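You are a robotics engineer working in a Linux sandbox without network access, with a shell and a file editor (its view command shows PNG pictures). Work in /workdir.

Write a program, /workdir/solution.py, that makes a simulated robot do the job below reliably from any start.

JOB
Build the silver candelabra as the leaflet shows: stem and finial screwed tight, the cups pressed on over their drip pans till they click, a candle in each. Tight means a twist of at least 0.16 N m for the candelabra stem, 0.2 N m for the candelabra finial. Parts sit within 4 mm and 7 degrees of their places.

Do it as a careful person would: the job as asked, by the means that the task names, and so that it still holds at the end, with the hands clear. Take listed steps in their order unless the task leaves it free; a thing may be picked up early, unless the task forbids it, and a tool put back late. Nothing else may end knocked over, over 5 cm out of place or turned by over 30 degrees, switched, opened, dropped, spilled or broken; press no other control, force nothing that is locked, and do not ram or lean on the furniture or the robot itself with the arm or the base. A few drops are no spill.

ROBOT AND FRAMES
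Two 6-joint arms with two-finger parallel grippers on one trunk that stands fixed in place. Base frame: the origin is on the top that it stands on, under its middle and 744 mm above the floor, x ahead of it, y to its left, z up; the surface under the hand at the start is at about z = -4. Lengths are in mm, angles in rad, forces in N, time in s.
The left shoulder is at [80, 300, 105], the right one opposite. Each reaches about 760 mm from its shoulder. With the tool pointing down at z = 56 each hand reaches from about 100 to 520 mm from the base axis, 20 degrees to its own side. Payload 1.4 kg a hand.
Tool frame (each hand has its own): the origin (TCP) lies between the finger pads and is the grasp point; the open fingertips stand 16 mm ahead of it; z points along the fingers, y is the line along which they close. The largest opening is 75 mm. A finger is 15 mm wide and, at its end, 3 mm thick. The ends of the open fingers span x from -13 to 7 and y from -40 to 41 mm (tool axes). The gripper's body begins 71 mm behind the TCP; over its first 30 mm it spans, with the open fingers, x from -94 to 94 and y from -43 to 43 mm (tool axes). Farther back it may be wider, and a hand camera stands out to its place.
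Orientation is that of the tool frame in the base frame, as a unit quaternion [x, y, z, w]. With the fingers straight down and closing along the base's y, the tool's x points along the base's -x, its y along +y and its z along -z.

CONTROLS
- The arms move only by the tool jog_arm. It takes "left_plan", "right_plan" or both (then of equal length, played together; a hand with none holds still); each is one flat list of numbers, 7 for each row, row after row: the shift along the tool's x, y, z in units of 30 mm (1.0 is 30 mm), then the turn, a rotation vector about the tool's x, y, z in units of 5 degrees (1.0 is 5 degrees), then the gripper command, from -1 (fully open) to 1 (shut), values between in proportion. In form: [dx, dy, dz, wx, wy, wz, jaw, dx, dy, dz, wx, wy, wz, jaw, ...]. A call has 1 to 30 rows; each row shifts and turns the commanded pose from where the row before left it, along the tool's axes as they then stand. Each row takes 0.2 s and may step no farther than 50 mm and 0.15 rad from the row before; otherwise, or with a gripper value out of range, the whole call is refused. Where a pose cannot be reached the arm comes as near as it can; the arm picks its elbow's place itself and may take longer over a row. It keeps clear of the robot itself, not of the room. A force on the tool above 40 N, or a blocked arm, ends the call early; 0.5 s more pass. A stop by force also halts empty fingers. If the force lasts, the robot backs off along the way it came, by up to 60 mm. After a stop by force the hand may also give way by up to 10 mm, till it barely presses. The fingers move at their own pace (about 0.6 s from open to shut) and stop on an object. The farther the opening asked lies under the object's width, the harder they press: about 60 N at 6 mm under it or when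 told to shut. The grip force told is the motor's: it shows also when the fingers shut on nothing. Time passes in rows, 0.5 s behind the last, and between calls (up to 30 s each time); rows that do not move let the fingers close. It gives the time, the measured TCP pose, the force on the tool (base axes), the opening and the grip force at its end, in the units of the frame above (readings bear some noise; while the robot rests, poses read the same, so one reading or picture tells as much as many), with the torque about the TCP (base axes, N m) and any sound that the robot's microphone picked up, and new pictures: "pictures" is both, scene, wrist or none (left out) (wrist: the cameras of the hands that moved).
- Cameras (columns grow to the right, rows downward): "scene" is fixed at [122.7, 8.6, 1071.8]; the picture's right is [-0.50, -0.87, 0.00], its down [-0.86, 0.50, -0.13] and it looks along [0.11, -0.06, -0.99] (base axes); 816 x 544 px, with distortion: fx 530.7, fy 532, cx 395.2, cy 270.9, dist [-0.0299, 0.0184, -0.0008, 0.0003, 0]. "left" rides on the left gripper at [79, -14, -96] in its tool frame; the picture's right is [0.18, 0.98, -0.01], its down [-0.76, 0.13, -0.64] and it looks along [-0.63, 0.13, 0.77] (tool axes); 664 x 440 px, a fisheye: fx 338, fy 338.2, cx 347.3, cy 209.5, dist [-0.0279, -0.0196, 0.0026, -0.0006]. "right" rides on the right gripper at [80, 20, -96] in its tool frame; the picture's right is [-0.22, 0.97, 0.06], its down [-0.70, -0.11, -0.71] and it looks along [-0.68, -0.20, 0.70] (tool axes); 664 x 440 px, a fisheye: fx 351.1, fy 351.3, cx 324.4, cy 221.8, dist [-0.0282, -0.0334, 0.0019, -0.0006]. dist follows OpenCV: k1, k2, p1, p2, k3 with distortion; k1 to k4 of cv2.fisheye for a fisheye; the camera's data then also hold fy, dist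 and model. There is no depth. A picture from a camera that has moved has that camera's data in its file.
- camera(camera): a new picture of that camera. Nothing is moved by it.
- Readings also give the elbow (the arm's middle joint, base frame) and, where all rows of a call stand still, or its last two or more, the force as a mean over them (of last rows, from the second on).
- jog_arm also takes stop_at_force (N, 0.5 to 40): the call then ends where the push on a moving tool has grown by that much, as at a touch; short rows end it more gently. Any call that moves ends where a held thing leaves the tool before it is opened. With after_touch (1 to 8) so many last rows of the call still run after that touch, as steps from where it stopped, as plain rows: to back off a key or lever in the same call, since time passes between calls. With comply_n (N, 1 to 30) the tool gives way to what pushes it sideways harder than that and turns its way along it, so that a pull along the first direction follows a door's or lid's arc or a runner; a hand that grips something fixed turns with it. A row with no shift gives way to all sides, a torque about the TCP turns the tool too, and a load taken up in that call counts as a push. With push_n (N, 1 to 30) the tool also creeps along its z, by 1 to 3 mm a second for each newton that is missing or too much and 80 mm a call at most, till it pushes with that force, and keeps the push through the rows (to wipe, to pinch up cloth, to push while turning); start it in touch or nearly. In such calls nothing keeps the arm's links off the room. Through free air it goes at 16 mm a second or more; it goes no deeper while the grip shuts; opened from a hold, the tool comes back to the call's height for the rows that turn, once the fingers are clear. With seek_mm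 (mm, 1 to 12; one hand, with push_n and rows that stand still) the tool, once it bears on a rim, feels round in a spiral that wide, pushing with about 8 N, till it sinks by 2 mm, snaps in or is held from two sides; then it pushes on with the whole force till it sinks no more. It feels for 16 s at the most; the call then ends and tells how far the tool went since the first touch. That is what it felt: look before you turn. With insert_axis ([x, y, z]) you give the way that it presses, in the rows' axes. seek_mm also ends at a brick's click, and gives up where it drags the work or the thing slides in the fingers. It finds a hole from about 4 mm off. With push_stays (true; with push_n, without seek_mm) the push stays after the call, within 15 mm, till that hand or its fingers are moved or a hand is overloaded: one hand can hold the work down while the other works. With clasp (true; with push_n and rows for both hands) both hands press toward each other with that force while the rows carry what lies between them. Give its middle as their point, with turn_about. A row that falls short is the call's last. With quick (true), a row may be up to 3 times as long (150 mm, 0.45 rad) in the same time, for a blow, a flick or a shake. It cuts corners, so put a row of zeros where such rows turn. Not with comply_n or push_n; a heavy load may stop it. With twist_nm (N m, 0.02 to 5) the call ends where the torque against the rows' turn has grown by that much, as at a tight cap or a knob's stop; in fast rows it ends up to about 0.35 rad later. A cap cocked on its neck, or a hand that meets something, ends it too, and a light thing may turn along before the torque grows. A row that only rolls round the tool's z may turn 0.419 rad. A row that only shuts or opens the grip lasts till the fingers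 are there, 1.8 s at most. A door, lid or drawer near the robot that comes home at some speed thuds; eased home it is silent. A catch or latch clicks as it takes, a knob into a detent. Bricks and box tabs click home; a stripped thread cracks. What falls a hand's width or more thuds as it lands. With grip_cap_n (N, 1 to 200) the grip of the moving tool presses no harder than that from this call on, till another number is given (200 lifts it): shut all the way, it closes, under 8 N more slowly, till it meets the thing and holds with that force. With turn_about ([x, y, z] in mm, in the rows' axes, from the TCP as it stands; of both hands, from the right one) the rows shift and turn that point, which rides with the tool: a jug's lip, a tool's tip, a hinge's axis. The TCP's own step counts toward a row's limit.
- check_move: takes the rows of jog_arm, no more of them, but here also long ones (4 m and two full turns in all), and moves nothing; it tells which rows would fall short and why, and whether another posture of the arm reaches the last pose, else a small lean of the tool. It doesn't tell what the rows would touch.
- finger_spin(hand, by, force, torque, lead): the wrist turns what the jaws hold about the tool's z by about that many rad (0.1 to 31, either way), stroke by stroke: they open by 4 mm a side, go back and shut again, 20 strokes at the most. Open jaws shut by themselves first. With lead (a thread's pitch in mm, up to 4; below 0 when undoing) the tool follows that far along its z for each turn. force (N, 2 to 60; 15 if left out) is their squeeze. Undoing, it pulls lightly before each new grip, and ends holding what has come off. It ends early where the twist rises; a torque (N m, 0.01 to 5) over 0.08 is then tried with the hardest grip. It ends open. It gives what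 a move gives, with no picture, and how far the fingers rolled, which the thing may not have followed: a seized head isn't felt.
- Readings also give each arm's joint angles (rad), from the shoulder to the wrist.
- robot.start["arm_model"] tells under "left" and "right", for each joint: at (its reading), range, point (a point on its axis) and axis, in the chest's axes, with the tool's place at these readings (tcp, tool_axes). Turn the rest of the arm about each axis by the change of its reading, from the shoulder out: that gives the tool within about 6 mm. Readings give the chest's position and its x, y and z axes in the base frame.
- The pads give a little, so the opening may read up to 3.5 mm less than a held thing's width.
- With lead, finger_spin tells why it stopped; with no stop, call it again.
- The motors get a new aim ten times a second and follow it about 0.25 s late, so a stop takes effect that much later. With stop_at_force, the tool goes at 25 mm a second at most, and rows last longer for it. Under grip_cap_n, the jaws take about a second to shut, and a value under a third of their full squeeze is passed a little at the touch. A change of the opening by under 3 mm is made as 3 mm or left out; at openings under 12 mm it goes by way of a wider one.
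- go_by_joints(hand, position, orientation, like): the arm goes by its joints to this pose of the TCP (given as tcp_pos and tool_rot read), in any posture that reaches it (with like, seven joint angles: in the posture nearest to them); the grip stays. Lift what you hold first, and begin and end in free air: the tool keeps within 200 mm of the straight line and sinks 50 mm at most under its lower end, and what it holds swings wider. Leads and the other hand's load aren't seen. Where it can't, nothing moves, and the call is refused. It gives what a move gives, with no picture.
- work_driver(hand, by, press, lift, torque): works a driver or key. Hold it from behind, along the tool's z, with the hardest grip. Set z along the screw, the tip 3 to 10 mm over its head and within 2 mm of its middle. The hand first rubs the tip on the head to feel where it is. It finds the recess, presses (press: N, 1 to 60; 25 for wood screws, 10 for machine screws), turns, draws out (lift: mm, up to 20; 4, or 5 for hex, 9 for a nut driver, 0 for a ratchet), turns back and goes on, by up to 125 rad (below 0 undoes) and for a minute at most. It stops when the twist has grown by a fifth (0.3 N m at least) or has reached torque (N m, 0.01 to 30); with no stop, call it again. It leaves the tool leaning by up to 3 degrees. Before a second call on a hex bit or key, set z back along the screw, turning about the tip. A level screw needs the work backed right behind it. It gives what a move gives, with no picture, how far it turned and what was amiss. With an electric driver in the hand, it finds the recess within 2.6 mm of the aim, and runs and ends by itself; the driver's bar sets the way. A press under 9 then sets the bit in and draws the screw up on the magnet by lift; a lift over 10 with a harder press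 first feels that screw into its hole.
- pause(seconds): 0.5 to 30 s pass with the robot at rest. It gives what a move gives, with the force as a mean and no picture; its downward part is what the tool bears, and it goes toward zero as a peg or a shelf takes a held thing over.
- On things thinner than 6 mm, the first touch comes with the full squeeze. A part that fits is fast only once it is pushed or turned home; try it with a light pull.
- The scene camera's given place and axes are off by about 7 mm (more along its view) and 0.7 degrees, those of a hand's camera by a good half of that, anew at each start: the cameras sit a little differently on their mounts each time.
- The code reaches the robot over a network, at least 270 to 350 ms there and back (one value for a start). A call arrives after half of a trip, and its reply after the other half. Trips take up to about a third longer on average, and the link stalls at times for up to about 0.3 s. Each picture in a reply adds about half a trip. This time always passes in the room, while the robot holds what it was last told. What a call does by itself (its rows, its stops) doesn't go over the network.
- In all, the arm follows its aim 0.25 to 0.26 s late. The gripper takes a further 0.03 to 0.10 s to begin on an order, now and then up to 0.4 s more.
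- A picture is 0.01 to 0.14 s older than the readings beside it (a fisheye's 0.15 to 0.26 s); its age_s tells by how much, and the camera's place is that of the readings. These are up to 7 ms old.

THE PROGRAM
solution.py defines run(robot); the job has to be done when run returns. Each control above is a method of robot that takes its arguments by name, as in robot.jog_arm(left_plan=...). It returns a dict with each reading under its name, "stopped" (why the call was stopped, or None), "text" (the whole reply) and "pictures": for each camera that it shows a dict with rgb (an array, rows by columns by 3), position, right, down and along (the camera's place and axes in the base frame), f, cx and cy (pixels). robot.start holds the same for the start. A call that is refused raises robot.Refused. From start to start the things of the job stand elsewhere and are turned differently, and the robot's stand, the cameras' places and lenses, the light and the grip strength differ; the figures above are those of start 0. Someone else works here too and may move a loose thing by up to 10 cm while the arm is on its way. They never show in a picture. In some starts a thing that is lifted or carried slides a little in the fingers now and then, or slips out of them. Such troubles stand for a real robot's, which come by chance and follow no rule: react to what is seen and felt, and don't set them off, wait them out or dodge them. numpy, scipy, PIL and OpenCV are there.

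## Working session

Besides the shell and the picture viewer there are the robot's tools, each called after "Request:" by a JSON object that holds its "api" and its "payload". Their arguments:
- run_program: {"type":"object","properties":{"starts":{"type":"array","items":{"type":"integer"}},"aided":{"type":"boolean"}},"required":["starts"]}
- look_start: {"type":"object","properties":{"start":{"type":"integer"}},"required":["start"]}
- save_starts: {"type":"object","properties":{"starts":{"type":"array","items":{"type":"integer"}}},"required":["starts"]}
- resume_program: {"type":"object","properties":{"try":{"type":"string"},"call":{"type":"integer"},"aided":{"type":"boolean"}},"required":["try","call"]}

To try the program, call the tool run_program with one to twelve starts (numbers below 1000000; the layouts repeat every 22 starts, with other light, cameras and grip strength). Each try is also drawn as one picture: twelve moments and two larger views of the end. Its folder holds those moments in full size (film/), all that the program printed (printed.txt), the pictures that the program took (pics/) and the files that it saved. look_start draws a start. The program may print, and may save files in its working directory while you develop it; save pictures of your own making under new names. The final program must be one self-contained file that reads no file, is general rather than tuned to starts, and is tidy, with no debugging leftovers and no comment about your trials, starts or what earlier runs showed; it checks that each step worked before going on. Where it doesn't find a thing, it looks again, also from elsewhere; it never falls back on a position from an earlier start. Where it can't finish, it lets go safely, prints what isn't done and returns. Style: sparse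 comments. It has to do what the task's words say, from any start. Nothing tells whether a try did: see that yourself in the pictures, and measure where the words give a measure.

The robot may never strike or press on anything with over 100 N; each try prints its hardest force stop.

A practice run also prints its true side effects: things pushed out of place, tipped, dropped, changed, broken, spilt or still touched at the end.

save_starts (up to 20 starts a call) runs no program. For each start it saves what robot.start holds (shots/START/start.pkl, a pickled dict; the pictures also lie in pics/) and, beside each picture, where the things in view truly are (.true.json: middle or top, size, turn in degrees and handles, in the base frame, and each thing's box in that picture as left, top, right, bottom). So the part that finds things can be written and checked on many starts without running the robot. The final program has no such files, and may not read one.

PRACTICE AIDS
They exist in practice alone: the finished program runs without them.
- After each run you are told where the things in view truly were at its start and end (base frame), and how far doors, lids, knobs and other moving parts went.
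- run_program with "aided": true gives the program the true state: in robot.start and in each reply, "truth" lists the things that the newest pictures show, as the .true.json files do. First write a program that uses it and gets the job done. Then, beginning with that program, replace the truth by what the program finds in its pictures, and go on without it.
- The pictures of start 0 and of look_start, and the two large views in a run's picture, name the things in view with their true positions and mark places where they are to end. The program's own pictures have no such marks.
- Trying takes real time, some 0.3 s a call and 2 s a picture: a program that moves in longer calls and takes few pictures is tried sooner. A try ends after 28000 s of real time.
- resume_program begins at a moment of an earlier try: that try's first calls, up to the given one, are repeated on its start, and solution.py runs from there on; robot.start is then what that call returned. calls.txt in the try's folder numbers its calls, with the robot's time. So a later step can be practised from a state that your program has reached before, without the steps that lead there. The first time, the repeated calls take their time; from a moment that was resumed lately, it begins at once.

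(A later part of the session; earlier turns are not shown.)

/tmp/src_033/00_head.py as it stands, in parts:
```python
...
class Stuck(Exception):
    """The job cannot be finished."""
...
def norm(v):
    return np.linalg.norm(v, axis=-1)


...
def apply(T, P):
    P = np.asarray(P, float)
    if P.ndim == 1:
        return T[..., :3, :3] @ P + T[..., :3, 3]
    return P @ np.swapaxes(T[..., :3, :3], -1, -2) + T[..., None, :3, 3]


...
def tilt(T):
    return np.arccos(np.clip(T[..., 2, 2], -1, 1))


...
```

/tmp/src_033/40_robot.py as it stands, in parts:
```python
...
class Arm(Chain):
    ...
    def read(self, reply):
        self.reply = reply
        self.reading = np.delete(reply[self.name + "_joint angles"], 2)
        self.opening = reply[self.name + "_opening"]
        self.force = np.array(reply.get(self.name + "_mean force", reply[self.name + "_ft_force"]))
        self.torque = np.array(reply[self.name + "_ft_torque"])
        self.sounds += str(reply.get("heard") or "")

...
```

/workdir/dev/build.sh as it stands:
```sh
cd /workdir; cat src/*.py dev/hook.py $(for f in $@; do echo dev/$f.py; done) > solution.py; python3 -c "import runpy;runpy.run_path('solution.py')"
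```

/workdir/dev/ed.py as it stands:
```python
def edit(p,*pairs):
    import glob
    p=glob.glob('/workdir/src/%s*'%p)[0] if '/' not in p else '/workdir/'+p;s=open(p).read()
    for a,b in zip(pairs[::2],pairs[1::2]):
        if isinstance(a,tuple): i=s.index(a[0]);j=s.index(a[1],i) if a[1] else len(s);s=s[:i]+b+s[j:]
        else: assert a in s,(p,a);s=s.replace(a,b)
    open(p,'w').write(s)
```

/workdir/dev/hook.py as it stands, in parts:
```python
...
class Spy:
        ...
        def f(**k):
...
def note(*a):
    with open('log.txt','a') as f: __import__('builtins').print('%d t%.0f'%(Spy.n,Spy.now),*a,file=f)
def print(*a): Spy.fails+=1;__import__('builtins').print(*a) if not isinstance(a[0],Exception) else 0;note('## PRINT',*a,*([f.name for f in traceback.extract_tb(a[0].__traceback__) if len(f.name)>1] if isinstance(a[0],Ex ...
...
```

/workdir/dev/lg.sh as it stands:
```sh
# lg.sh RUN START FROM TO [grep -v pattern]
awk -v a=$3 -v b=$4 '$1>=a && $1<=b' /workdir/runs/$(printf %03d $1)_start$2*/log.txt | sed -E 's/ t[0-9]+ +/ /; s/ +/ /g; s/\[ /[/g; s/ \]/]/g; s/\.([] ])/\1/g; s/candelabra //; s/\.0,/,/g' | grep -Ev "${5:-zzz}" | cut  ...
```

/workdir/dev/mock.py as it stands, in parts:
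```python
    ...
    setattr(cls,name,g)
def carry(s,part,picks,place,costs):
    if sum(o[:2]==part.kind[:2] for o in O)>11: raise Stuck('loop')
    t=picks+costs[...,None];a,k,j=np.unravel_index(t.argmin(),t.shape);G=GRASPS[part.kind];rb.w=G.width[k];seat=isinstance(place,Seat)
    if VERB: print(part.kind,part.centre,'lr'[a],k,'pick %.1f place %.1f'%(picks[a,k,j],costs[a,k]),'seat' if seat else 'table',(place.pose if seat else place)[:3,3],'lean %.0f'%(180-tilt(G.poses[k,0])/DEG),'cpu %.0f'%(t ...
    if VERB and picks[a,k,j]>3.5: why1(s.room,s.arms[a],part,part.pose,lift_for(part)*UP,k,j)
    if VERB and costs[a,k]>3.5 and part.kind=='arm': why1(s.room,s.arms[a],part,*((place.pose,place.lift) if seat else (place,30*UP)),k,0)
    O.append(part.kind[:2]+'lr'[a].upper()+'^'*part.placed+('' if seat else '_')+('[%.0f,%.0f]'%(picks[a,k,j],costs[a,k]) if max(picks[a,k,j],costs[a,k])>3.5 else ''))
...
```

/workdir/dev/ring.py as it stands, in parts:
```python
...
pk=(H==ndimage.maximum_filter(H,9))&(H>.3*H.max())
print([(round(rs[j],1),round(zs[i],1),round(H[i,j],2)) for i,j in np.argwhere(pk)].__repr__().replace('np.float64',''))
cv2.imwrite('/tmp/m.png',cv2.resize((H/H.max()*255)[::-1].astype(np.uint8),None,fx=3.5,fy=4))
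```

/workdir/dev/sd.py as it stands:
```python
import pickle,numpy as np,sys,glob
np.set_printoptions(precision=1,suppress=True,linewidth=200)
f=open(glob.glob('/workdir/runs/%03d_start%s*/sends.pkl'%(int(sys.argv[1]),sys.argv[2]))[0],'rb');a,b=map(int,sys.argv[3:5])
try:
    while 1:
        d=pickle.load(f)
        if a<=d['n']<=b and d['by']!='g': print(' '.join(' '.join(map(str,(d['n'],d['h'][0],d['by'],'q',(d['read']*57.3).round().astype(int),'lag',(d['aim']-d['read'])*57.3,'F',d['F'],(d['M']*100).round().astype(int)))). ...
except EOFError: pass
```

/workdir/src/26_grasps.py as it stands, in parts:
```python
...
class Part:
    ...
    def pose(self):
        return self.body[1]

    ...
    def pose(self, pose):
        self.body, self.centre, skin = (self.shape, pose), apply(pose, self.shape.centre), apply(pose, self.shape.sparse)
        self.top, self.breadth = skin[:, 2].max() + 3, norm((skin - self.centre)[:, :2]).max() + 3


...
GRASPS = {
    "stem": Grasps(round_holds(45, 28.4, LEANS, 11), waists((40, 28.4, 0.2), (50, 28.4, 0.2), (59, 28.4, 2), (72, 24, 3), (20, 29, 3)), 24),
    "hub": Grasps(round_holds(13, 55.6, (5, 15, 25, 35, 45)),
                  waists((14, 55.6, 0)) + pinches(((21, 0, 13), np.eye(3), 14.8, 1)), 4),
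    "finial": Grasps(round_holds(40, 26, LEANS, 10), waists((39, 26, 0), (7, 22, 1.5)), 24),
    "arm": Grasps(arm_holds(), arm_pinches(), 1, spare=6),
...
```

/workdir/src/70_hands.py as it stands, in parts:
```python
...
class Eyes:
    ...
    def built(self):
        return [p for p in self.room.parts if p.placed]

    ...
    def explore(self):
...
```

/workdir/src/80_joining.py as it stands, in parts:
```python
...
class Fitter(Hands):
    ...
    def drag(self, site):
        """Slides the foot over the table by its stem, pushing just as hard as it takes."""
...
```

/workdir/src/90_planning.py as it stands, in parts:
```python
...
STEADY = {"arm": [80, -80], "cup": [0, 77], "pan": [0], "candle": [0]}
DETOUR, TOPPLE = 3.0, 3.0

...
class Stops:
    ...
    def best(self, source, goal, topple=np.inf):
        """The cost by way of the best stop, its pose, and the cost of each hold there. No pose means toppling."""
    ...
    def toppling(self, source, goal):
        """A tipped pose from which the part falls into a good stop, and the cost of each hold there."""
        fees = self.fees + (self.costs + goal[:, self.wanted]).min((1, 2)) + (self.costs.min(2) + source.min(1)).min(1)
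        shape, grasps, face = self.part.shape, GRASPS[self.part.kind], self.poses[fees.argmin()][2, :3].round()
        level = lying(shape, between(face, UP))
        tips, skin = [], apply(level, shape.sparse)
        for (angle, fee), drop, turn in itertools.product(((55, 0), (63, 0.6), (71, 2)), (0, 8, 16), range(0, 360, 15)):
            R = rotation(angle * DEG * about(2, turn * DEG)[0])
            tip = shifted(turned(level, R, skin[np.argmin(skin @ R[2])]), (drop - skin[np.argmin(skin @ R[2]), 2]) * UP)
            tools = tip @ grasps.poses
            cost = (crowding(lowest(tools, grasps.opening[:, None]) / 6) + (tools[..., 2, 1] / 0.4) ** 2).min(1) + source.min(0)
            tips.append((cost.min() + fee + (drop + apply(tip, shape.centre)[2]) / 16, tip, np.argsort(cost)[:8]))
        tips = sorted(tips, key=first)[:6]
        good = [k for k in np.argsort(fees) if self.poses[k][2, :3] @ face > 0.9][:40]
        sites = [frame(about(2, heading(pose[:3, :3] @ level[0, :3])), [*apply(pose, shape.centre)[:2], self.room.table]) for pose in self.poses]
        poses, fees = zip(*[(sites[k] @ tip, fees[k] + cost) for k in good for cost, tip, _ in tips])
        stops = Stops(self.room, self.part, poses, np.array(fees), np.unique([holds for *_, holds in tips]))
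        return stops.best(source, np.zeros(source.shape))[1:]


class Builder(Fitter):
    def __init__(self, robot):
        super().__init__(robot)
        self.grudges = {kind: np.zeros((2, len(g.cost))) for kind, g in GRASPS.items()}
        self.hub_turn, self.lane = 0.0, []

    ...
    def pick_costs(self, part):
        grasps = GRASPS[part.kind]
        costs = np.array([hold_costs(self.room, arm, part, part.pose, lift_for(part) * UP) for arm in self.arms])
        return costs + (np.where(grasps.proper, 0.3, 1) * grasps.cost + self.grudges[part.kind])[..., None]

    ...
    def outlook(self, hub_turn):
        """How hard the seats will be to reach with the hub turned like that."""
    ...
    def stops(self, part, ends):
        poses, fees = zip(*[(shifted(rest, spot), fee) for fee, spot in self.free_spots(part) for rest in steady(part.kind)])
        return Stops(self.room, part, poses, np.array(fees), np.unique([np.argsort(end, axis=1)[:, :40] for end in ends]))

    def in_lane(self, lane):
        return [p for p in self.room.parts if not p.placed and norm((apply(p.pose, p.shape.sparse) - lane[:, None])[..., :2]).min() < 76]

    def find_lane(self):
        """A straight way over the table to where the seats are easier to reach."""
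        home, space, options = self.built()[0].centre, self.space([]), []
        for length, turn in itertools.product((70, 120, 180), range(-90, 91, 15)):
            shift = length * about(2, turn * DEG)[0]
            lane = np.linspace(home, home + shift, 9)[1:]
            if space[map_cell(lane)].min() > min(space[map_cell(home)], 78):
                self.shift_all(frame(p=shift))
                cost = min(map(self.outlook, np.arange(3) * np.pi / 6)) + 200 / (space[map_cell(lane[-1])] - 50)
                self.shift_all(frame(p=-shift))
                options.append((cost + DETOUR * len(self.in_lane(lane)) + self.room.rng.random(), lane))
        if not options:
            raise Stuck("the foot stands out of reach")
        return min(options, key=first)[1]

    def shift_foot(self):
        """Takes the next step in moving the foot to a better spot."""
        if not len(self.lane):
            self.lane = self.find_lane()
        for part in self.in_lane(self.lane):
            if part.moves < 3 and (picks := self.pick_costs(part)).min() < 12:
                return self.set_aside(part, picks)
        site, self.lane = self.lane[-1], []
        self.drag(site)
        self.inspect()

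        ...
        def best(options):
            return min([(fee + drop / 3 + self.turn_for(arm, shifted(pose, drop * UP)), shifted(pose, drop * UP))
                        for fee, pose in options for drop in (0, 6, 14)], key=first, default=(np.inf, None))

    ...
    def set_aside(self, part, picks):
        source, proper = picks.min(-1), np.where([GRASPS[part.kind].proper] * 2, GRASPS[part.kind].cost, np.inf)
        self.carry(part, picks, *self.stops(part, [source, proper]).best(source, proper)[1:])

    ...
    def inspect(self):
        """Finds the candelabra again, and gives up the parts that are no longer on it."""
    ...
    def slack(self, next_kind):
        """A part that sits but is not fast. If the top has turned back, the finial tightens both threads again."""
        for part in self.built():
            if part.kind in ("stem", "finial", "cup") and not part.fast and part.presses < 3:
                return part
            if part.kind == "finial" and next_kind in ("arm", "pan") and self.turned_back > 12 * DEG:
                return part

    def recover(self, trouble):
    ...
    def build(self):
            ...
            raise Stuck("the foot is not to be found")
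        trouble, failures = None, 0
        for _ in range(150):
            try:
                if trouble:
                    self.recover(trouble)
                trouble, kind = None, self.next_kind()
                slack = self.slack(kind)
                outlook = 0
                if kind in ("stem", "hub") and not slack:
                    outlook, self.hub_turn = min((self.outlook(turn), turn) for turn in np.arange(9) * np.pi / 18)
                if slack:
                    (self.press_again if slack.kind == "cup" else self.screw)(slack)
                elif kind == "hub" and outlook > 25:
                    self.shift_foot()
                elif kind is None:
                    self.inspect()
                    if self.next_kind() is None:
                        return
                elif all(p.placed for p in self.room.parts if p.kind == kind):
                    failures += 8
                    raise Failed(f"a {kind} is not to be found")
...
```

```bash
cd /workdir && export OMP_NUM_THREADS=1 && cat > /tmp/e6.py <<'EOF'
exec(open('/workdir/dev/ed.py').read())
edit('90',"self.hub_turn, self.lane = 0.0, []","self.hub_turn, self.lane, self.sites = 0.0, [], []",
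("    def shift_foot(self):","    def carry("),'''    def weigh_site(self):
        """Chooses the hub's turn for where the foot stands, and a lane to move it along if that is a bad spot."""
        home, turns = self.built()[0].centre, np.arange(9) * np.pi / 18
        if not self.sites or norm(home - self.sites[-1]) > 20:
            costs = np.array([self.outlook(turn) for turn in turns])
            self.lane = self.find_lane() if costs.min() > 15 + 8 * len(self.sites) else []
            self.hub_turn = turns[np.argmin(8 * np.log(costs) + np.log(np.roll(costs, 1) * np.roll(costs, -1)))]
            self.sites.append(home)

    def shift_foot(self):
        """Clears the lane, or moves the foot along it."""
        for part in self.in_lane(self.lane):
            if part.moves < 3 and (picks := self.pick_costs(part)).min() < 12:
                return self.set_aside(part, picks)
        self.drag(self.lane[-1])
        self.inspect()

''',
'''        if not options:
            raise Stuck("the foot stands out of reach")
        return min(options, key=first)[1]''',"        return min(options, key=first, default=(0, []))[1]",
("                outlook = 0\n","                if slack:"),'''                if kind in ("stem", "hub"):
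                    self.weigh_site()
''',
'kind == "hub" and outlook > 25','kind == "hub" and len(self.lane)')
EOF
python3 /tmp/e6.py; cat > dev/xt.py <<'EOF'
def build(s):
    s.explore();f=s.built()[0].centre
    def safe(fn):
        try: fn()
        except Failed as e:
            print(e)
            with contextlib.suppress(Failed): s.recover(e)
    def flip(p):
        picks=s.pick_costs(p);src=picks.min(-1);G=GRASPS[p.kind]
        goal=np.where(G.proper&(G.poses[:,0,1,2]*p.pose[2,1]>.85),G.cost,np.inf)*np.ones((2,1))
        st=s.stops(p,[src,goal]);st.best(src,goal,3);pose,c=st.toppling(src,goal)
        note('# flip',pose[2,:3]*100,'drop',apply(pose,p.shape.sparse)[:,2].min()-s.room.table,'from',p.pose[2,:3]*100)
        s.carry(p,picks,pose,c);q=s.room.parts[-1];note('# landed',q.kind,q.pose[2,:3]*100,q.centre-apply(pose,p.shape.centre),q.merit)
    if f[0]<260:
        _nk=Builder.next_kind;Builder.explore=lambda s:0
        def nk(s):
            k=_nk(s)
            if (k=='hub' and len(s.sites)>1 and not s.slack(k)) or Spy.now>1100: raise SystemExit
            return k
        Builder.next_kind=nk;return _b(s)
    for p in [p for p in s.room.parts if p.kind=='arm' and tilt(p.pose)<.4]:
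        for _ in range(2):
            if p in s.room.parts and not p.moves: safe(lambda:s.set_aside(p,s.pick_costs(p)))
    for n in range(7):
        if Spy.now>850: break
        TIPS[:]=[(71,0)] if n%2 else [(58,0)]
        safe(lambda:flip(min((p for p in s.room.parts if p.kind=='arm' and tilt(p.pose)>.4),key=lambda p:p.moves)))
_b=Builder.build;Builder.build=build
EOF
python3 - <<'EOF'
exec(open('/workdir/dev/ed.py').read())
edit('90',"((55, 0), (63, 0.6), (71, 2))","TIPS","DETOUR, TOPPLE = 3.0, 3.0","TIPS = [(55, 0), (63, 0.6), (71, 2)]\nDETOUR, TOPPLE = 3.0, 3.0")
EOF
sh dev/build.sh xt; (timeout 400 python3 dev/mock.py -v 20 > /tmp/a.txt 2>&1 & timeout 400 python3 dev/mock.py -v 3 > /tmp/b.txt 2>&1; wait); grep -h "^arm\|^   \|^[0-9]\|Error" /tmp/a.txt /tmp/b.txt | cut -c1-300
```

```text
arm [ 548.  -276.     2.7] r 121 pick 0.7 place 0.1 table [ 254.94 -470.96    2.61] lean 113 cpu 88
arm [ 295.   -461.      4.21] r 189 pick 0.2 place 0.6 seat [ 409.33 -285.01  135.82] lean 71 cpu 95
arm [558.07 -35.74   6.41] r 1445 pick 3.0 place 0.6 table [ 237.12 -492.19   66.91] lean 135 cpu 102
arm [ 209.93 -526.12    4.41] r 116 pick 0.3 place 0.4 seat [ 416.01 -313.22  135.96] lean 60 cpu 107
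arm [ 675.  -641.     9.7] r 1288 pick 8.5 place 0.4 table [ 327.37 -442.45   64.84] lean 108 cpu 116
     r 1288 tilt48 roll48 ['arm tray 0.2 s0.0', 'arm 4.8 s0.0', 'arm 2.3 s0.0'] [-0.58  0.94  1.2   0.17  1.5   1.54]
arm [ 292.97 -463.19    4.41] r 111 pick 0.2 place 2.9 seat [ 387.8 -319.9  135.9] lean 71 cpu 121
arm [ 540.17 -641.97   16.03] r 1085 pick 1.1 place 4.1 seat [ 381.12 -291.69  135.76] lean 66 cpu 124
     r 1085 tilt66 roll34 ['itself 1.6 s0.3', 'foot 9.0 s0.6', 'arm 4.0 s0.3'] [-0.57 -0.48  2.7   0.35  0.52  1.55]
20 cpu165 t1287 stR r100 drag[ 402. -301.   19.] r170 huR_ huR fiR r135 arR_ arR arR_ T71 arR arR_[9,0] T71 arR arR[1,4] paR paR paR paR cuR p51 cuR p80 cuR p80 cuR_ cuR p55 caR caR caR caR
arm [240.18 275.55  15.66] l 398 pick 0.2 place 1.0 seat [403.6  -30.97 140.1 ] lean 67 cpu 128
arm [433.39 190.59  17.37] l 189 pick 0.2 place 3.0 seat [386.84  -7.32 140.07] lean 71 cpu 135
arm [504.41  28.93   9.09] l 641 pick 0.9 place 0.6 table [176.44 -53.63   6.86] lean 89 cpu 142
arm [191.   -15.     8.46] r 189 pick 0.2 place 0.5 seat [363.18 -24.08 140.11] lean 71 cpu 147
arm [569.27 188.21  13.15] l 1444 pick 2.4 place 0.6 table [256.42  16.94  55.16] lean 144 cpu 151
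arm [234.33  54.39   8.66] r 1043 pick 1.4 place 3.8 seat [379.95 -47.73 140.13] lean 59 cpu 154
     r 1043 tilt59 roll-33 ['itself 1.1 s0.0', 'arm 4.1 s0.0', 'arm 2.6 s0.0'] [ 1.01 -0.17  2.41  0.19  2.39 -1.75]
3 cpu230 t1276 stL_ stL l170 drag[383. -28.  23.] r170 huL fiR r135 arL arL arL_ arR arL_ T71 arR[1,4] paL paR paR paR cuR p54 cuR p54 cuL p62 cuR_ cuR p52 caR caR caR caR
```

Request:
{"api": "run_program", "payload": {"starts": [44,48,59,53,49], "aided": true}}

```text
start 44: the program ran to its end; ended at 666 s after 283 calls; force stops 0; side effects: none; picture: runs/034_start44/film.png
truly, at the start (base frame, mm): candelabra foot middle [420.0, -33.0, 19.0], turned -105.0 degrees; candelabra hub middle [129.0, -17.0, 7.0], turned -159.0 degrees; candelabra arm middle [308.0, 127.0, 9.0], turned 5.0 degrees; drip pan middle [222.0, -205.0, 17.0], turned 53.0 degrees; red candle middle [224.0, -328.0, 51.0], turned 178.0 degrees; candelabra arm middle [220.0, 199.0, 11.0], turned -106.0 degrees; drip pan middle [302.0, -203.0, 17.0], turned 6.0 degrees; red candle middle [307.0, -355.0, 51.0], turned -177.0 degrees; candelabra arm middle [297.0, 265.0, 15.0], turned -109.0 degrees; drip pan middle [382.0, -200.0, 17.0], turned -7.0 degrees; red candle middle [387.0, -352.0, 51.0], turned 108.0 degrees; candelabra arm middle [617.0, 263.0, 5.0], turned -153.0 degrees; drip pan middle [462.0, -197.0, 17.0], turned 87.0 degrees; red candle middle [467.0, -349.0, 51.0], turned -44.0 degrees; candelabra stem middle [441.0, 84.0, 11.0], turned -153.0 degrees; candelabra finial middle [156.0, 282.0, 9.0], turned 59.0 degrees
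truly, at the end (base frame, mm): candelabra foot middle [420.0, -33.0, 19.0], turned -105.0 degrees; candelabra hub middle [129.0, -17.0, 7.0], turned -159.0 degrees; candelabra arm middle [124.0, 509.0, 5.0], turned 90.0 degrees; drip pan middle [222.0, -205.0, 17.0], turned 53.0 degrees; red candle middle [224.0, -328.0, 51.0], turned 178.0 degrees; candelabra arm middle [127.0, 649.0, 5.0], turned -78.0 degrees; drip pan middle [302.0, -203.0, 17.0], turned 6.0 degrees; red candle middle [307.0, -355.0, 51.0], turned -177.0 degrees; candelabra arm middle [109.0, 103.0, 5.0], turned -83.0 degrees; drip pan middle [382.0, -200.0, 17.0], turned -7.0 degrees; red candle middle [387.0, -352.0, 51.0], turned 108.0 degrees; candelabra arm middle [239.0, 762.0, 5.0], turned 117.0 degrees; drip pan middle [462.0, -197.0, 17.0], turned 87.0 degrees; red candle middle [467.0, -349.0, 51.0], turned -44.0 degrees; candelabra stem middle [441.0, 84.0, 11.0], turned -153.0 degrees; candelabra finial middle [156.0, 282.0, 9.0], turned 59.0 degrees
The candelabra is built.

start 48: the program ran to its end; ended at 269 s after 111 calls; force stops 0; side effects: none; picture: runs/034_start48/film.png
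truly, at the start (base frame, mm): candelabra foot middle [329.0, -80.0, 16.0], turned -91.0 degrees; candelabra hub middle [118.0, -22.0, 4.0], turned -165.0 degrees; candelabra arm middle [451.0, 211.0, 9.0], turned 40.0 degrees; drip pan middle [206.0, -260.0, 14.0], turned 59.0 degrees; red candle middle [214.0, -412.0, 48.0], turned -46.0 degrees; candelabra arm middle [346.0, 176.0, 9.0], turned 135.0 degrees; drip pan middle [286.0, -256.0, 14.0], turned 160.0 degrees; red candle middle [294.0, -407.0, 48.0], turned -43.0 degrees; candelabra arm middle [209.0, 236.0, 9.0], turned 158.0 degrees; drip pan middle [366.0, -251.0, 14.0], turned 15.0 degrees; red candle middle [382.0, -374.0, 48.0], turned 9.0 degrees; candelabra arm middle [468.0, 84.0, 6.0], turned 175.0 degrees; drip pan middle [446.0, -247.0, 14.0], turned -137.0 degrees; red candle middle [461.0, -371.0, 48.0], turned 108.0 degrees; candelabra stem middle [460.0, -127.0, 7.0], turned -133.0 degrees; candelabra finial middle [465.0, -26.0, 6.0], turned -51.0 degrees
truly, at the end (base frame, mm): candelabra foot middle [329.0, -80.0, 16.0], turned -91.0 degrees; candelabra hub middle [118.0, -22.0, 4.0], turned -165.0 degrees; candelabra arm middle [451.0, 211.0, 9.0], turned 40.0 degrees; drip pan middle [206.0, -260.0, 14.0], turned 59.0 degrees; red candle middle [214.0, -412.0, 48.0], turned -46.0 degrees; candelabra arm middle [346.0, 176.0, 9.0], turned 135.0 degrees; drip pan middle [286.0, -256.0, 14.0], turned 160.0 degrees; red candle middle [294.0, -407.0, 48.0], turned -43.0 degrees; candelabra arm middle [209.0, 236.0, 9.0], turned 158.0 degrees; drip pan middle [366.0, -251.0, 14.0], turned 15.0 degrees; red candle middle [382.0, -374.0, 48.0], turned 9.0 degrees; candelabra arm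 middle [468.0, 84.0, 6.0], turned 175.0 degrees; drip pan middle [446.0, -247.0, 14.0], turned -137.0 degrees; red candle middle [461.0, -371.0, 48.0], turned 108.0 degrees; candelabra stem middle [460.0, -127.0, 7.0], turned -133.0 degrees; candelabra finial middle [465.0, -26.0, 6.0], turned -51.0 degrees
Stopped, as no hand can move the arm. Not done: 4 candle, 4 pan, 1 hub, 1 stem, 4 arm, 1 finial, 4 cup.

start 59: the program ran to its end; ended at 890 s after 378 calls; force stops 0; side effects: none; picture: runs/034_start59/film.png
truly, at the start (base frame, mm): candelabra foot middle [368.0, -191.0, 16.0], turned 140.0 degrees; candelabra hub middle [402.0, -33.0, 7.0], turned 164.0 degrees; candelabra arm middle [235.0, 160.0, 12.0], turned -179.0 degrees; drip pan middle [252.0, -373.0, 14.0], turned -154.0 degrees; red candle middle [261.0, -524.0, 47.0], turned 39.0 degrees; candelabra arm middle [212.0, 21.0, 8.0], turned 107.0 degrees; drip pan middle [331.0, -368.0, 14.0], turned -71.0 degrees; red candle middle [341.0, -520.0, 47.0], turned -55.0 degrees; candelabra arm middle [439.0, 167.0, 11.0], turned -166.0 degrees; drip pan middle [411.0, -363.0, 14.0], turned 77.0 degrees; red candle middle [421.0, -515.0, 47.0], turned 122.0 degrees; candelabra arm middle [435.0, 207.0, 32.0], turned 6.0 degrees; drip pan middle [491.0, -358.0, 14.0], turned -155.0 degrees; red candle middle [496.0, -482.0, 47.0], turned 102.0 degrees; candelabra stem middle [88.0, 89.0, 7.0], turned -174.0 degrees; candelabra finial middle [561.0, 121.0, 6.0], turned 57.0 degrees
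truly, at the end (base frame, mm): candelabra foot middle [368.0, -191.0, 16.0], turned 140.0 degrees; candelabra hub middle [400.0, -41.0, 7.0], turned 167.0 degrees; candelabra arm middle [274.0, -293.0, 3.0], turned 18.0 degrees; drip pan middle [252.0, -373.0, 14.0], turned -154.0 degrees; red candle middle [261.0, -524.0, 47.0], turned 39.0 degrees; drip pan middle [331.0, -368.0, 14.0], turned -71.0 degrees; red candle middle [341.0, -520.0, 47.0], turned -55.0 degrees; candelabra arm middle [143.0, -82.0, 1.0], turned 126.0 degrees; drip pan middle [411.0, -363.0, 14.0], turned 77.0 degrees; red candle middle [421.0, -515.0, 47.0], turned 122.0 degrees; candelabra arm middle [436.0, 199.0, 33.0], turned 5.0 degrees; drip pan middle [491.0, -358.0, 14.0], turned -155.0 degrees; red candle middle [496.0, -482.0, 47.0], turned 102.0 degrees; candelabra stem middle [88.0, 89.0, 7.0], turned -174.0 degrees; candelabra finial middle [561.0, 121.0, 6.0], turned 57.0 degrees; candle cup middle [590.0, -441.0, 6.0], turned 40.0 degrees
The candelabra is built.

start 53: the program ran to its end; ended at 909 s after 428 calls; force stops 0; side effects: none; picture: runs/034_start53/film.png
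truly, at the start (base frame, mm): candelabra foot middle [236.0, -341.0, 20.0], turned 87.0 degrees; candelabra hub middle [162.0, 181.0, 14.0], turned 104.0 degrees; candelabra arm middle [166.0, 45.0, 5.0], turned 14.0 degrees; drip pan middle [140.0, -486.0, 18.0], turned -23.0 degrees; red candle middle [117.0, -636.0, 52.0], turned 79.0 degrees; candelabra arm middle [339.0, -87.0, 13.0], turned -168.0 degrees; drip pan middle [219.0, -498.0, 18.0], turned -162.0 degrees; red candle middle [196.0, -648.0, 52.0], turned 129.0 degrees; candelabra arm middle [395.0, 0.0, 17.0], turned -101.0 degrees; drip pan middle [298.0, -510.0, 18.0], turned -34.0 degrees; red candle middle [275.0, -660.0, 52.0], turned -135.0 degrees; candelabra arm middle [473.0, -220.0, 5.0], turned -61.0 degrees; drip pan middle [377.0, -522.0, 18.0], turned -174.0 degrees; red candle middle [354.0, -672.0, 52.0], turned 66.0 degrees; candelabra stem middle [547.0, -22.0, 19.0], turned 103.0 degrees; candelabra finial middle [450.0, -324.0, 10.0], turned -151.0 degrees
truly, at the end (base frame, mm): candelabra foot middle [356.0, -303.0, 20.0], turned 83.0 degrees; candelabra hub middle [162.0, 181.0, 14.0], turned 104.0 degrees; candelabra arm middle [166.0, 45.0, 5.0], turned 14.0 degrees; drip pan middle [140.0, -486.0, 18.0], turned -23.0 degrees; red candle middle [117.0, -636.0, 52.0], turned 79.0 degrees; candelabra arm middle [339.0, -87.0, 13.0], turned -168.0 degrees; drip pan middle [219.0, -498.0, 18.0], turned -162.0 degrees; red candle middle [196.0, -648.0, 52.0], turned 129.0 degrees; candelabra arm middle [395.0, 0.0, 17.0], turned -101.0 degrees; drip pan middle [298.0, -510.0, 18.0], turned -34.0 degrees; red candle middle [275.0, -660.0, 52.0], turned -135.0 degrees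; candelabra arm middle [473.0, -220.0, 5.0], turned -61.0 degrees; drip pan middle [377.0, -522.0, 18.0], turned -174.0 degrees; red candle middle [354.0, -672.0, 52.0], turned 66.0 degrees; candelabra stem middle [356.0, -303.0, 90.0], turned 94.0 degrees; candelabra finial middle [450.0, -324.0, 10.0], turned -151.0 degrees

start 49: the program ran to its end; ended at 724 s after 287 calls; force stops 0; side effects: none; picture: runs/034_start49/film.png
truly, at the start (base frame, mm): candelabra foot middle [156.0, -107.0, 23.0], turned 96.0 degrees; candelabra hub middle [426.0, -157.0, 11.0], turned -3.0 degrees; candelabra arm middle [159.0, 211.0, 17.0], turned -65.0 degrees; drip pan middle [326.0, -310.0, 21.0], turned -129.0 degrees; red candle middle [370.0, -456.0, 55.0], turned 6.0 degrees; candelabra arm middle [289.0, 171.0, 16.0], turned 40.0 degrees; drip pan middle [402.0, -287.0, 21.0], turned -114.0 degrees; red candle middle [446.0, -432.0, 55.0], turned 58.0 degrees; candelabra arm middle [481.0, 284.0, 11.0], turned -38.0 degrees; drip pan middle [479.0, -264.0, 21.0], turned 37.0 degrees; red candle middle [523.0, -409.0, 55.0], turned 24.0 degrees; candelabra arm middle [423.0, -34.0, 8.0], turned 24.0 degrees; drip pan middle [555.0, -241.0, 21.0], turned -121.0 degrees; red candle middle [599.0, -386.0, 55.0], turned -173.0 degrees; candelabra stem middle [342.0, -20.0, 14.0], turned 18.0 degrees; candelabra finial middle [256.0, 18.0, 13.0], turned -109.0 degrees
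truly, at the end (base frame, mm): candelabra foot middle [272.0, -103.0, 23.0], turned 82.0 degrees; candelabra hub middle [426.0, -157.0, 11.0], turned -3.0 degrees; candelabra arm middle [159.0, 211.0, 17.0], turned -65.0 degrees; drip pan middle [326.0, -310.0, 21.0], turned -129.0 degrees; red candle middle [370.0, -456.0, 55.0], turned 6.0 degrees; candelabra arm middle [289.0, 171.0, 16.0], turned 40.0 degrees; drip pan middle [402.0, -287.0, 21.0], turned -114.0 degrees; red candle middle [446.0, -432.0, 55.0], turned 58.0 degrees; candelabra arm middle [481.0, 284.0, 11.0], turned -38.0 degrees; drip pan middle [479.0, -264.0, 21.0], turned 37.0 degrees; red candle middle [523.0, -409.0, 55.0], turned 24.0 degrees; candelabra arm middle [423.0, -34.0, 8.0], turned 24.0 degrees; drip pan middle [555.0, -241.0, 21.0], turned -121.0 degrees; red candle middle [599.0, -386.0, 55.0], turned -173.0 degrees; candelabra stem middle [272.0, -103.0, 93.0], turned -90.0 degrees; candelabra finial middle [256.0, 18.0, 13.0], turned -109.0 degrees
```

```bash
cd /workdir; for s in 44 48 59; do echo == $s; grep "# \|pull\|!!" runs/034_start$s/log.txt | cut -c1-170; done
```

```text
== 44
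103 t225 # explored {} table -1.8
103 t225 # flip [ 42.4 -53.   73.4] drop -3.552713678800501e-15 from [-1.2 98.9 14.9]
103 t225 # carry arm [221. 199.  15.] l 4707 6.4 3.7 table [155. 721.  16.] lean 63
129 t313 # landed arm [  2.1 -98.9  14.7] [-11.2 -11.6 -33.6] 1.154576063156128
129 t313 # flip [ 24.5 -32.6  91.3] drop 16.000000000000007 from [-11.6  95.   29.1]
129 t313 # carry arm [298. 265.  19.] r 2227 4.2 0.0 table [119. 151.  34.] lean 54
160 t388 # landed arm [  2.1 -99.   14.1] [  8.7 -13.8 -46.6] 1.37364462018013
160 t388 # flip [-60. -53. -60.] drop 16.00000000000001 from [ -1.6  99.1 -13. ]
160 t388 # carry arm [309. 127.  12.] l 1593 9.1 4.8 table [220. 786.  85.] lean 117
168 t411 !! {'stopped': 'stopped in row 19 (left hand): the held thing left the tool; the commanded pose is now the measured one', 'stopped in row 19 (left hand)': 'the h
168 t411 ## PRINT the arm is gone safe <lambda> flip carry set_down put_down reach move follow send send check_hold
168 t411 # recover
178 t430 # flip [ 24.5 -32.6  91.3] drop 16.000000000000007 from [ 2.  99.2 12.5]
178 t430 # carry arm [618. 264.   9.] l 4786 3.4 0.8 table [289. 765.  34.] lean 54
208 t502 # landed arm [  0.5 -98.2  18.6] [-22.1 -28.1 -47. ] 1.0874841064214706
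208 t502 # flip [ 73.4 -53.  -42.4] drop 16.000000000000004 from [ 2.1 98.8 15.6]
208 t502 # carry arm [111. 599.   8.] l 4326 17.5 12.1 table [336. 105.  22.] lean 126
218 t524 ## PRINT the arm is gone safe <lambda> flip carry pick take_hold
218 t524 # recover
227 t542 # flip [ 24.5 -32.6  91.3] drop 7.105427357601002e-15 from [ 0.9 98.9 15. ]
227 t542 # carry arm [ 72. 605.   5.] l 4864 2.4 0.1 table [159. 481.  18.] lean 36
254 t599 # landed arm [  0.4 -98.8  15.4] [-23.3  -6.5 -30.1] 1.3128381967544556
254 t599 # flip [21.9 53.  81.9] drop 16.0 from [  2.1 -98.9  14.7]
254 t599 # carry arm [111. 703.   7.] l 4824 2.8 1.8 table [139. 699.  33.] lean 36
280 t658 # landed arm [-1.3 98.9 15. ] [-13.9 -11.8 -44.9] 1.1588755771517754
280 t658 ## PRINT The candelabra is built.
283 t666 # end real 661 busy 552 cpu 65 mem 363
== 48
109 t261 # explored {} table -5.2
109 t261 # flip [ 84.8 -53.    0. ] drop 7.993605777301127e-15 from [ 3.2 98.3 18. ]
109 t261 # carry arm [455. 213.  13.] l 0 inf inf table [ 99. 504.   1.] lean 82
109 t261 ## PRINT Stopped, as no hand can move the arm. Not done: 4 candle, 4 pan, 1 hub, 1 stem, 4 arm, 1 finial, 4 cup.
111 t269 # end real 301 busy 208 cpu 43 mem 370
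== 59
109 t268 # explored {} table -5.6
109 t268 # carry arm [443. 205.  34.] r 4774 2.6 1.6 table [ 151. -201.    2.] lean 54
117 t291 # work loose
122 t306 r pull 3 [480.2 197.1  62.9] lag [ 0.6 -2.8  0.1 -3.3 -1.4  0.6] F [ 5.6  3.3 -2.9] [-12 -12  -3] o 6.9
123 t310 r pull 6 [480.6 197.4  65.5] lag [ 0.7 -4.6  0.6 -5.8 -2.5  0.8] F [ 7.2  6.5 -5.1] [-19  -8  -2] o 6.9
124 t313 r pull 9 [481.  197.6  66.2] lag [ 0.9 -6.6  1.4 -8.1 -3.1  0.9] F [ 7.6  5.3 -7.1] [-23  -8   0] o 6.9
133 t330 ## PRINT the arm sticks safe <lambda> set_aside carry pick
133 t330 # recover
145 t356 # carry arm [443. 205.  34.] r 4773 3.8 1.8 table [  99. -109.    2.] lean 63
155 t382 # work loose
165 t398 ## PRINT the arm sticks safe <lambda> set_aside carry pick
165 t398 # recover
174 t415 # flip [ 81.9 -53.  -21.9] drop 7.999999999999997 from [ 10.8  96.7 -23.3]
174 t415 # carry arm [447. 165.  14.] l 761 2.7 4.8 table [ 231. -162.   10.] lean 112
208 t489 # landed arm [ 1.1 98.8 15.1] [-24.1  17.8 -38.7] 1.5117871974283226
208 t489 # flip [  0.  -32.6 -94.6] drop 0.0 from [  6.7  94.4 -32.2]
208 t489 # carry arm [243. 158.  14.] l 781 1.5 0.0 table [ 226. -292.   32.] lean 131
236 t550 # landed arm [  2.5 -98.8  15. ] [  9.2  20.1 -20.5] 1.4687204360961914
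236 t550 # flip [ 21.9 -53.   81.9] drop 16.000000000000004 from [ 0.3 95.8 28.7]
236 t550 # carry arm [220.  19.  11.] l 4816 3.2 0.4 table [213. 594.  29.] lean 36
263 t614 # landed arm [  0.  -98.7  16. ] [-10.  -21.1 -44.5] 1.1116206737687424
263 t614 # flip [ 24.5 -32.6  91.3] drop 7.105427357601002e-15 from [ 1.1 98.8 15.1]
263 t614 # carry arm [ 185. -127.    2.] l 4894 3.8 0.6 table [ 211. -156.   14.] lean 54
273 t638 ## PRINT the arm is gone safe <lambda> flip carry pick take_hold
273 t638 # recover
285 t662 # flip [ 42.4 -53.   73.4] drop 15.999999999999993 from [ 1.1 99.2 12.2]
285 t662 # carry arm [ 164. -153.    2.] l 4894 6.1 3.1 table [ 205. -154.   28.] lean 54
297 t692 ## PRINT the arm is gone safe <lambda> flip carry pick take_hold
297 t692 # recover
309 t718 # flip [ 24.5 -32.6  91.3] drop 7.105427357601002e-15 from [ 2.3 98.9 14.4]
309 t718 # carry arm [ 146. -177.    2.] r 4815 2.8 0.4 table [195. -99.  14.] lean 45
339 t788 # landed arm [ -1.1 -99.8   5.9] [-15.7 -11.5 -28.2] 1.298401802778244
339 t788 # flip [ 81.9  53.  -21.9] drop 7.999999999999992 from [  2.5 -98.8  15. ]
339 t788 # carry arm [ 203. -248.    3.] l 4752 6.6 10.9 table [ 219. -312.   10.] lean 108
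376 t883 # landed arm [  7.8 -97.2 -22.1] [ 44.1  -3.8 -36.6] 1.3798314332962036
376 t883 ## PRINT The candelabra is built.
378 t890 # end real 889 busy 760 cpu 82 mem 363
```

```bash
cd /workdir && for s in 53 49; do echo == $s; grep "# \|drag\|!!\|felt" runs/034_start$s/log.txt | sed 's/\(\.[0-9][0-9]\)[0-9]*/\1/g; s/np.float64//g' | cut -c1-170; done
```

```text
== 53
103 t220 # explored {} table 0.1
103 t220 # carry stem [531. -24.  21.] l 114 1.8 0.0 table [254. 566.  18.] lean 117
123 t290 # carry stem [205. 596.  14.] l 10 0.4 0.7 seat [ 220. -341.   33.] lean 61
163 t363 # seated stem [0.  0.  5.5] 0.0 False
179 t399 !! {'stopped': 'stopped in row 4 (right hand): the torque grew by the amount asked; the commanded pose is now the measured one', 'stopped in row 4 (right hand)':
192 t417 r felt [0, (0.08), (0.1), (0.08), (0.06), (0.09), (0.01), (0.03), (0.06)] [ 220.  -336.3   83.5] lag [-0.2  0.4 -0.7  0.5 -0.6  1.2] F [-2.1  1.4 -0.4] [-18   2 
342 t712 !! {'stopped': 'stopped in row 7 (right hand): the torque grew by the amount asked; the commanded pose is now the measured one', 'stopped in row 7 (right hand)':
352 t726 r felt [0, (0.22), (0.3), (0.32), (0.37), (0.64)] [ 218.8 -335.2   82.6] lag [ 0.2  1.  -1.   1.3  1.6  3.3] F [-2.3 -2.   0.2] [ 20 -23  64] o 28.2
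356 t732 # seated stem [-0.   0.   0.6] 0.0 True
356 t732 # carry cup [ 335. -389.   13.] r 51 0.6 0.0 table [ 195. -177.    0.] lean 45
373 t770 # drag [ 336.4 -310.3   23.1]
381 t788 r drag 4.49 4.15 [ 225.9 -341.1   89.4] lag [-0.3  0.9 -2.2 -7.4  2.7 -2. ] F [-10.   -0.8  -0.2] [ 26 -31  14] o 28.2
382 t790 r drag 6.65 5.53 [ 227.9 -340.3   90.5] lag [ -0.3   0.5  -2.1 -10.    2.   -2.4] F [-11.7  -1.5   0.8] [ 24 -22  14] o 28.2
383 t792 r drag 7.43 7.05 [ 228.9 -341.    90.8] lag [  0.1   0.5  -2.2 -12.2   1.9  -2.6] F [-12.3  -0.5   2.2] [ 25 -14  13] o 28.2
384 t794 r drag 7.77 8.62 [ 229.1 -340.3   91. ] lag [  0.3   0.8  -1.1 -14.3   2.2  -3.1] F [-11.7  -1.2   4.5] [13 -1  7] o 28.2
385 t796 r drag 8.15 10.18 [ 229.5 -340.2   91. ] lag [  0.    0.7  -1.4 -16.4   2.3  -3.5] F [-12.8  -1.3   4.6] [17 11  5] o 28.2
386 t798 r drag 8.48 11.75 [ 229.9 -340.8   90.9] lag [  0.3   0.8  -1.7 -18.4   2.3  -3.5] F [-15.4   0.7   7. ] [20  5  5] o 28.2
387 t800 r drag 8.96 13.30 [ 230.5 -340.8   91. ] lag [  0.4   0.8  -2.  -20.4   2.3  -3.9] F [-17.2  -0.2   7.5] [15 15  8] o 28.2
388 t802 r drag 9.33 14.86 [ 230.8 -340.7   90.7] lag [  0.5   0.8  -2.7 -22.4   2.5  -4.3] F [-19.6  -1.3   7.8] [19 18 10] o 28.2
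389 t804 r drag 57.22 11.67 [ 275.6 -323.3   90.2] lag [  0.5  -0.5  -3.  -13.5   2.6   0. ] F [-5.8 -0.8 -2.2] [-30 129 -21] o 28.6
390 t806 r drag 82.57 10.74 [ 300.  -316.3   86.6] lag [  0.1  -0.1  -3.9 -12.5   2.5  -0.7] F [-10.3  -2.2  -4.3] [-20  67  -8] o 28.2
391 t808 r drag 107.32 9.86 [ 324. -310.   86.] lag [  0.1  -0.3  -3.7 -11.3   3.6  -1.2] F [-10.3  -1.4  -5.2] [-26  77 -17] o 28.6
392 t810 r drag 126.98 9.08 [ 343.1 -305.4   85.3] lag [  0.1  -0.7  -3.4 -10.5   3.4  -1.2] F [-10.1  -1.3  -6. ] [-19  52 -14] o 28.2
417 t892 !! {'stopped': 'stopped in row 3 (right hand): the torque grew by the amount asked; the commanded pose is now the measured one', 'stopped in row 3 (right hand)':
424 t903 r felt [0, (0.46), (0.38)] [ 338.4 -304.5   85.9] lag [ 0.6 -0.9  0.8 -0.6  1.3  2.3] F [ 3.3 -3.2  0.8] [21 24 38] o 28.2
428 t909 # seated stem [0. 0. 0.] 0.0 True
428 t909 # end real 1027 busy 844 cpu 132 mem 363
== 49
109 t266 # explored {} table 0.6
109 t266 # carry stem [342. -18.  14.] r 9 0.4 0.9 seat [ 156. -105.   34.] lean 57
143 t363 # seated stem [ 0.  -0.   4.7] 0.0 False
224 t583 !! {'stopped': 'stopped in row 6 (left hand): the torque grew by the amount asked; the commanded pose is now the measured one', 'stopped in row 6 (left hand)': '
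233 t596 l felt [0, (0.3), (0.36), (0.42), (0.52)] [157.6 -97.8  80.4] lag [-0.5  0.8 -1.4  1.  -2.1 -2.6] F [-4.6  3.   0.6] [  1 -28  52] o 28.1
237 t602 # seated stem [0.  0.  0.8] 0.0 True
237 t602 # drag [ 276.1 -104.7   23.9]
244 t614 l drag 4.19 4.18 [161.1 -97.1  82.1] lag [-2.1  0.6 -2.8 -4.1  2.3 -1.5] F [-8.8  5.8 -1.4] [ 11 -36  19] o 28.1
245 t616 l drag 5.99 5.60 [162.9 -97.1  82.7] lag [-2.6  0.7 -2.8 -5.2  5.4 -1.7] F [-10.7   5.4  -1.2] [ -7 -20   3] o 28.1
246 t618 l drag 17.65 6.03 [174.5 -96.4  81. ] lag [-2.   0.3 -2.9 -7.3  6.4 -0.8] F [-8.9  5.9 -1.8] [-17   4 -18] o 28.1
247 t620 l drag 30.42 6.35 [187.3 -96.   81.1] lag [-2.1  0.4 -3.  -5.9  6.3 -1.1] F [-9.1  5.8 -1.8] [-19  11 -21] o 28.1
248 t622 l drag 44.17 6.58 [201.1 -96.1  81.7] lag [-2.   0.4 -3.1 -6.1  5.3 -1.4] F [-9.2  5.2 -2.9] [-33   3 -24] o 28.1
249 t624 l drag 58.00 6.79 [214.9 -96.   81.1] lag [-1.9  0.4 -3.5 -5.8  5.1 -1.6] F [-9.4  5.  -2.5] [-12   5 -17] o 28.1
250 t626 l drag 73.92 6.80 [230.8 -95.9  81.5] lag [-2.   0.4 -3.3 -6.4  6.  -1.8] F [-9.1  5.4 -2.8] [-22  18 -21] o 28.1
251 t628 l drag 88.92 6.90 [245.8 -96.5  81. ] lag [-2.   0.2 -3.4 -6.2  4.7 -1.8] F [-9.9  4.9 -3.1] [-25  -1 -16] o 28.1
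252 t630 l drag 105.32 6.86 [262.2 -96.   81.6] lag [-1.8  0.2 -3.6 -6.1  4.9 -1.8] F [-10.    5.2  -2.9] [-33   8 -24] o 28.1
253 t632 l drag 118.58 6.94 [275.5 -95.7  81.2] lag [-2.1  0.5 -3.8 -6.4  5.4 -1.9] F [-9.9  5.  -2.3] [-25  18 -28] o 28.1
276 t706 !! {'stopped': 'stopped in row 3 (right hand): the torque grew by the amount asked; the commanded pose is now the measured one', 'stopped in row 3 (right hand)':
283 t717 r felt [0, (0.33), (0.53)] [ 270.4 -104.5   84. ] lag [ 0.4 -0.8  0.8 -1.1  1.2  2.4] F [ 2.1 -2.2  2.3] [36 19 53] o 28.1
287 t723 # seated stem [-0.   0.   0.1] 0.0 True
287 t723 # end real 913 busy 655 cpu 208 mem 378
```

```bash
cd /workdir; sh dev/lg.sh 34 59 109 166 | cut -c1-170; ls runs/034_start59/f01[1-6]* runs/034_start59/f02[67]* runs/034_start59/f029*; python3 dev/sd.py 34 59 113 133 | cut -c1-170
```

```text
109 peek [460.6 179.7 9.4] [106, 109]
109 search arm[443 205]1.7 fin[569 117]1.1 |
109 # explored {} table -5.6
109 # carry arm [443 205 34] r 4774 2.6 1.6 table [151 -201 2] lean 54
114 take_hold r arm 0.32 [-1.3 -3.1 0.2] [-0.5 1.5 3.9]
117 # work loose
122 r pull 3 [480.2 197.1 62.9] lag [0.6 -2.8 0.1 -3.3 -1.4 0.6] F [5.6 3.3 -2.9] [-12 -12 -3] o 6.9
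123 r pull 6 [480.6 197.4 65.5] lag [0.7 -4.6 0.6 -5.8 -2.5 0.8] F [7.2 6.5 -5.1] [-19 -8 -2] o 6.9
124 r pull 9 [481 197.6 66.2] lag [0.9 -6.6 1.4 -8.1 -3.1 0.9] F [7.6 5.3 -7.1] [-23 -8 0] o 6.9
133 ## PRINT the arm sticks safe <lambda> set_aside carry pick
133 # recover
145 peek [374.6 -193.3 17.7] [136, 139, 145]
145 refit rrl host1 0.43 [0.2 0.3 -0] [0 0 0]
145 # carry arm [443 205 34] r 4773 3.8 1.8 table [99 -109 2] lean 63
150 take_hold r arm 0.29 [0.9 -4.5 -0.1] [-1.8 0.7 -2.9]
155 # work loose
165 ## PRINT the arm sticks safe <lambda> set_aside carry pick
165 # recover
runs/034_start59/f0114_take_hold_arm.jpg
runs/034_start59/f0136_refit_host1.jpg
runs/034_start59/f0139_refit_host1.jpg
runs/034_start59/f0145_refit_host1.jpg
runs/034_start59/f0150_take_hold_arm.jpg
runs/034_start59/f0168_refit_host1.jpg
runs/034_start59/f0266_take_hold_arm.jpg
runs/034_start59/f0290_take_hold_arm.jpg
115 r take_hold q [ 45 63 35 35 64 -16] lag [ 0.5 0.7 -0.2 0.3 0.8 0.3] F [-5.7 -5.2 -1. ] [ 1 -6 5]
116 r take_hold q [ 45 63 36 36 64 -16] lag [ 0.3 0.8 -0.3 0.2 0.6 0.4] F [-4.2 -4.5 0.9] [ -6 -23 -2]
117 r pick q [ 45 68 22 47 66 -17] lag [-0. -0.2 -3.4 0.4 -1.8 1. ] F [-2.5 -2.1 -6.1] [ 3 -18 4]
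118 r rock q [ 44 63 34 37 64 -17] lag [-0.1 -1.6 1.8 -3.1 -1.8 0.8] F [3.6 2.7 1.1] [-22 -16 -6]
119 l move q [ 19 -8 140 24 93 87] lag [ 0.2 0.6 0.8 -1.6 0.3 1.2] F [-0.4 0. 0.7] [-1 4 -4]
121 l hold_down q [ 19 -6 143 17 91 87] lag [-0.4 7. 7.1 17.5 5.8 -2.6] F [-2.8 -3.2 30. ] [80 -4 20]
122 r rock q [ 44 63 35 36 63 -16] lag [ 0.6 -2.8 0.1 -3.4 -1.4 0.6] F [ 5.6 3.3 -2.9] [-12 -12 -3]
123 r rock q [ 44 63 34 37 62 -15] lag [ 0.7 -4.6 0.6 -5.8 -2.5 0.8] F [ 7.2 6.5 -5.1] [-19 -8 -2]
124 r rock q [ 44 64 32 37 62 -14] lag [ 0.9 -6.6 1.4 -8.1 -3.1 0.9] F [ 7.6 5.3 -7.1] [-23 -8 0]
124 r rock q [ 44 64 32 37 62 -14] lag [ 0.9 -6.6 1.4 -8.1 -3.1 0.9] F [ 7.6 5.3 -7.1] [-23 -8 0]
126 r work_loose q [ 44 64 34 37 62 -14] lag [-0.1 -0.7 -0.9 -0.7 -1.2 0.2] F [ 2.2 3. -2.2] [-11 -18 -4]
128 l work_loose q [ 19 -10 139 25 90 86] lag [-0.2 -0.7 -1.4 1.1 -0.3 -0.5] F [-0.4 -0.2 -2. ] [-3 -2 5]
129 l move q [-40 -22 103 56 92 -2] lag [-0.3 -0.6 -0.6 0.7 -0.6 -1.2] F [ 1.4 -0.6 -2.8] [ 6 -6 5]
131 r let_go q [ 44 64 34 37 62 -15] lag [ 0. 0.2 -0.2 0.1 0.1 0.3] F [1.6 1.6 0.3] [-11 -9 0]
132 r let_go q [ 44 64 34 37 62 -15] lag [ 0. 0.1 -0.2 -0.1 0.1 0.4] F [1.3 1.9 0.5] [1 1 3]
133 r let_go q [ 41 52 50 33 61 -17] lag [-0.4 -1.6 1. -1.2 -1.2 -0.6] F [4.8 4.5 1. ] [-3 3 -4]
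```

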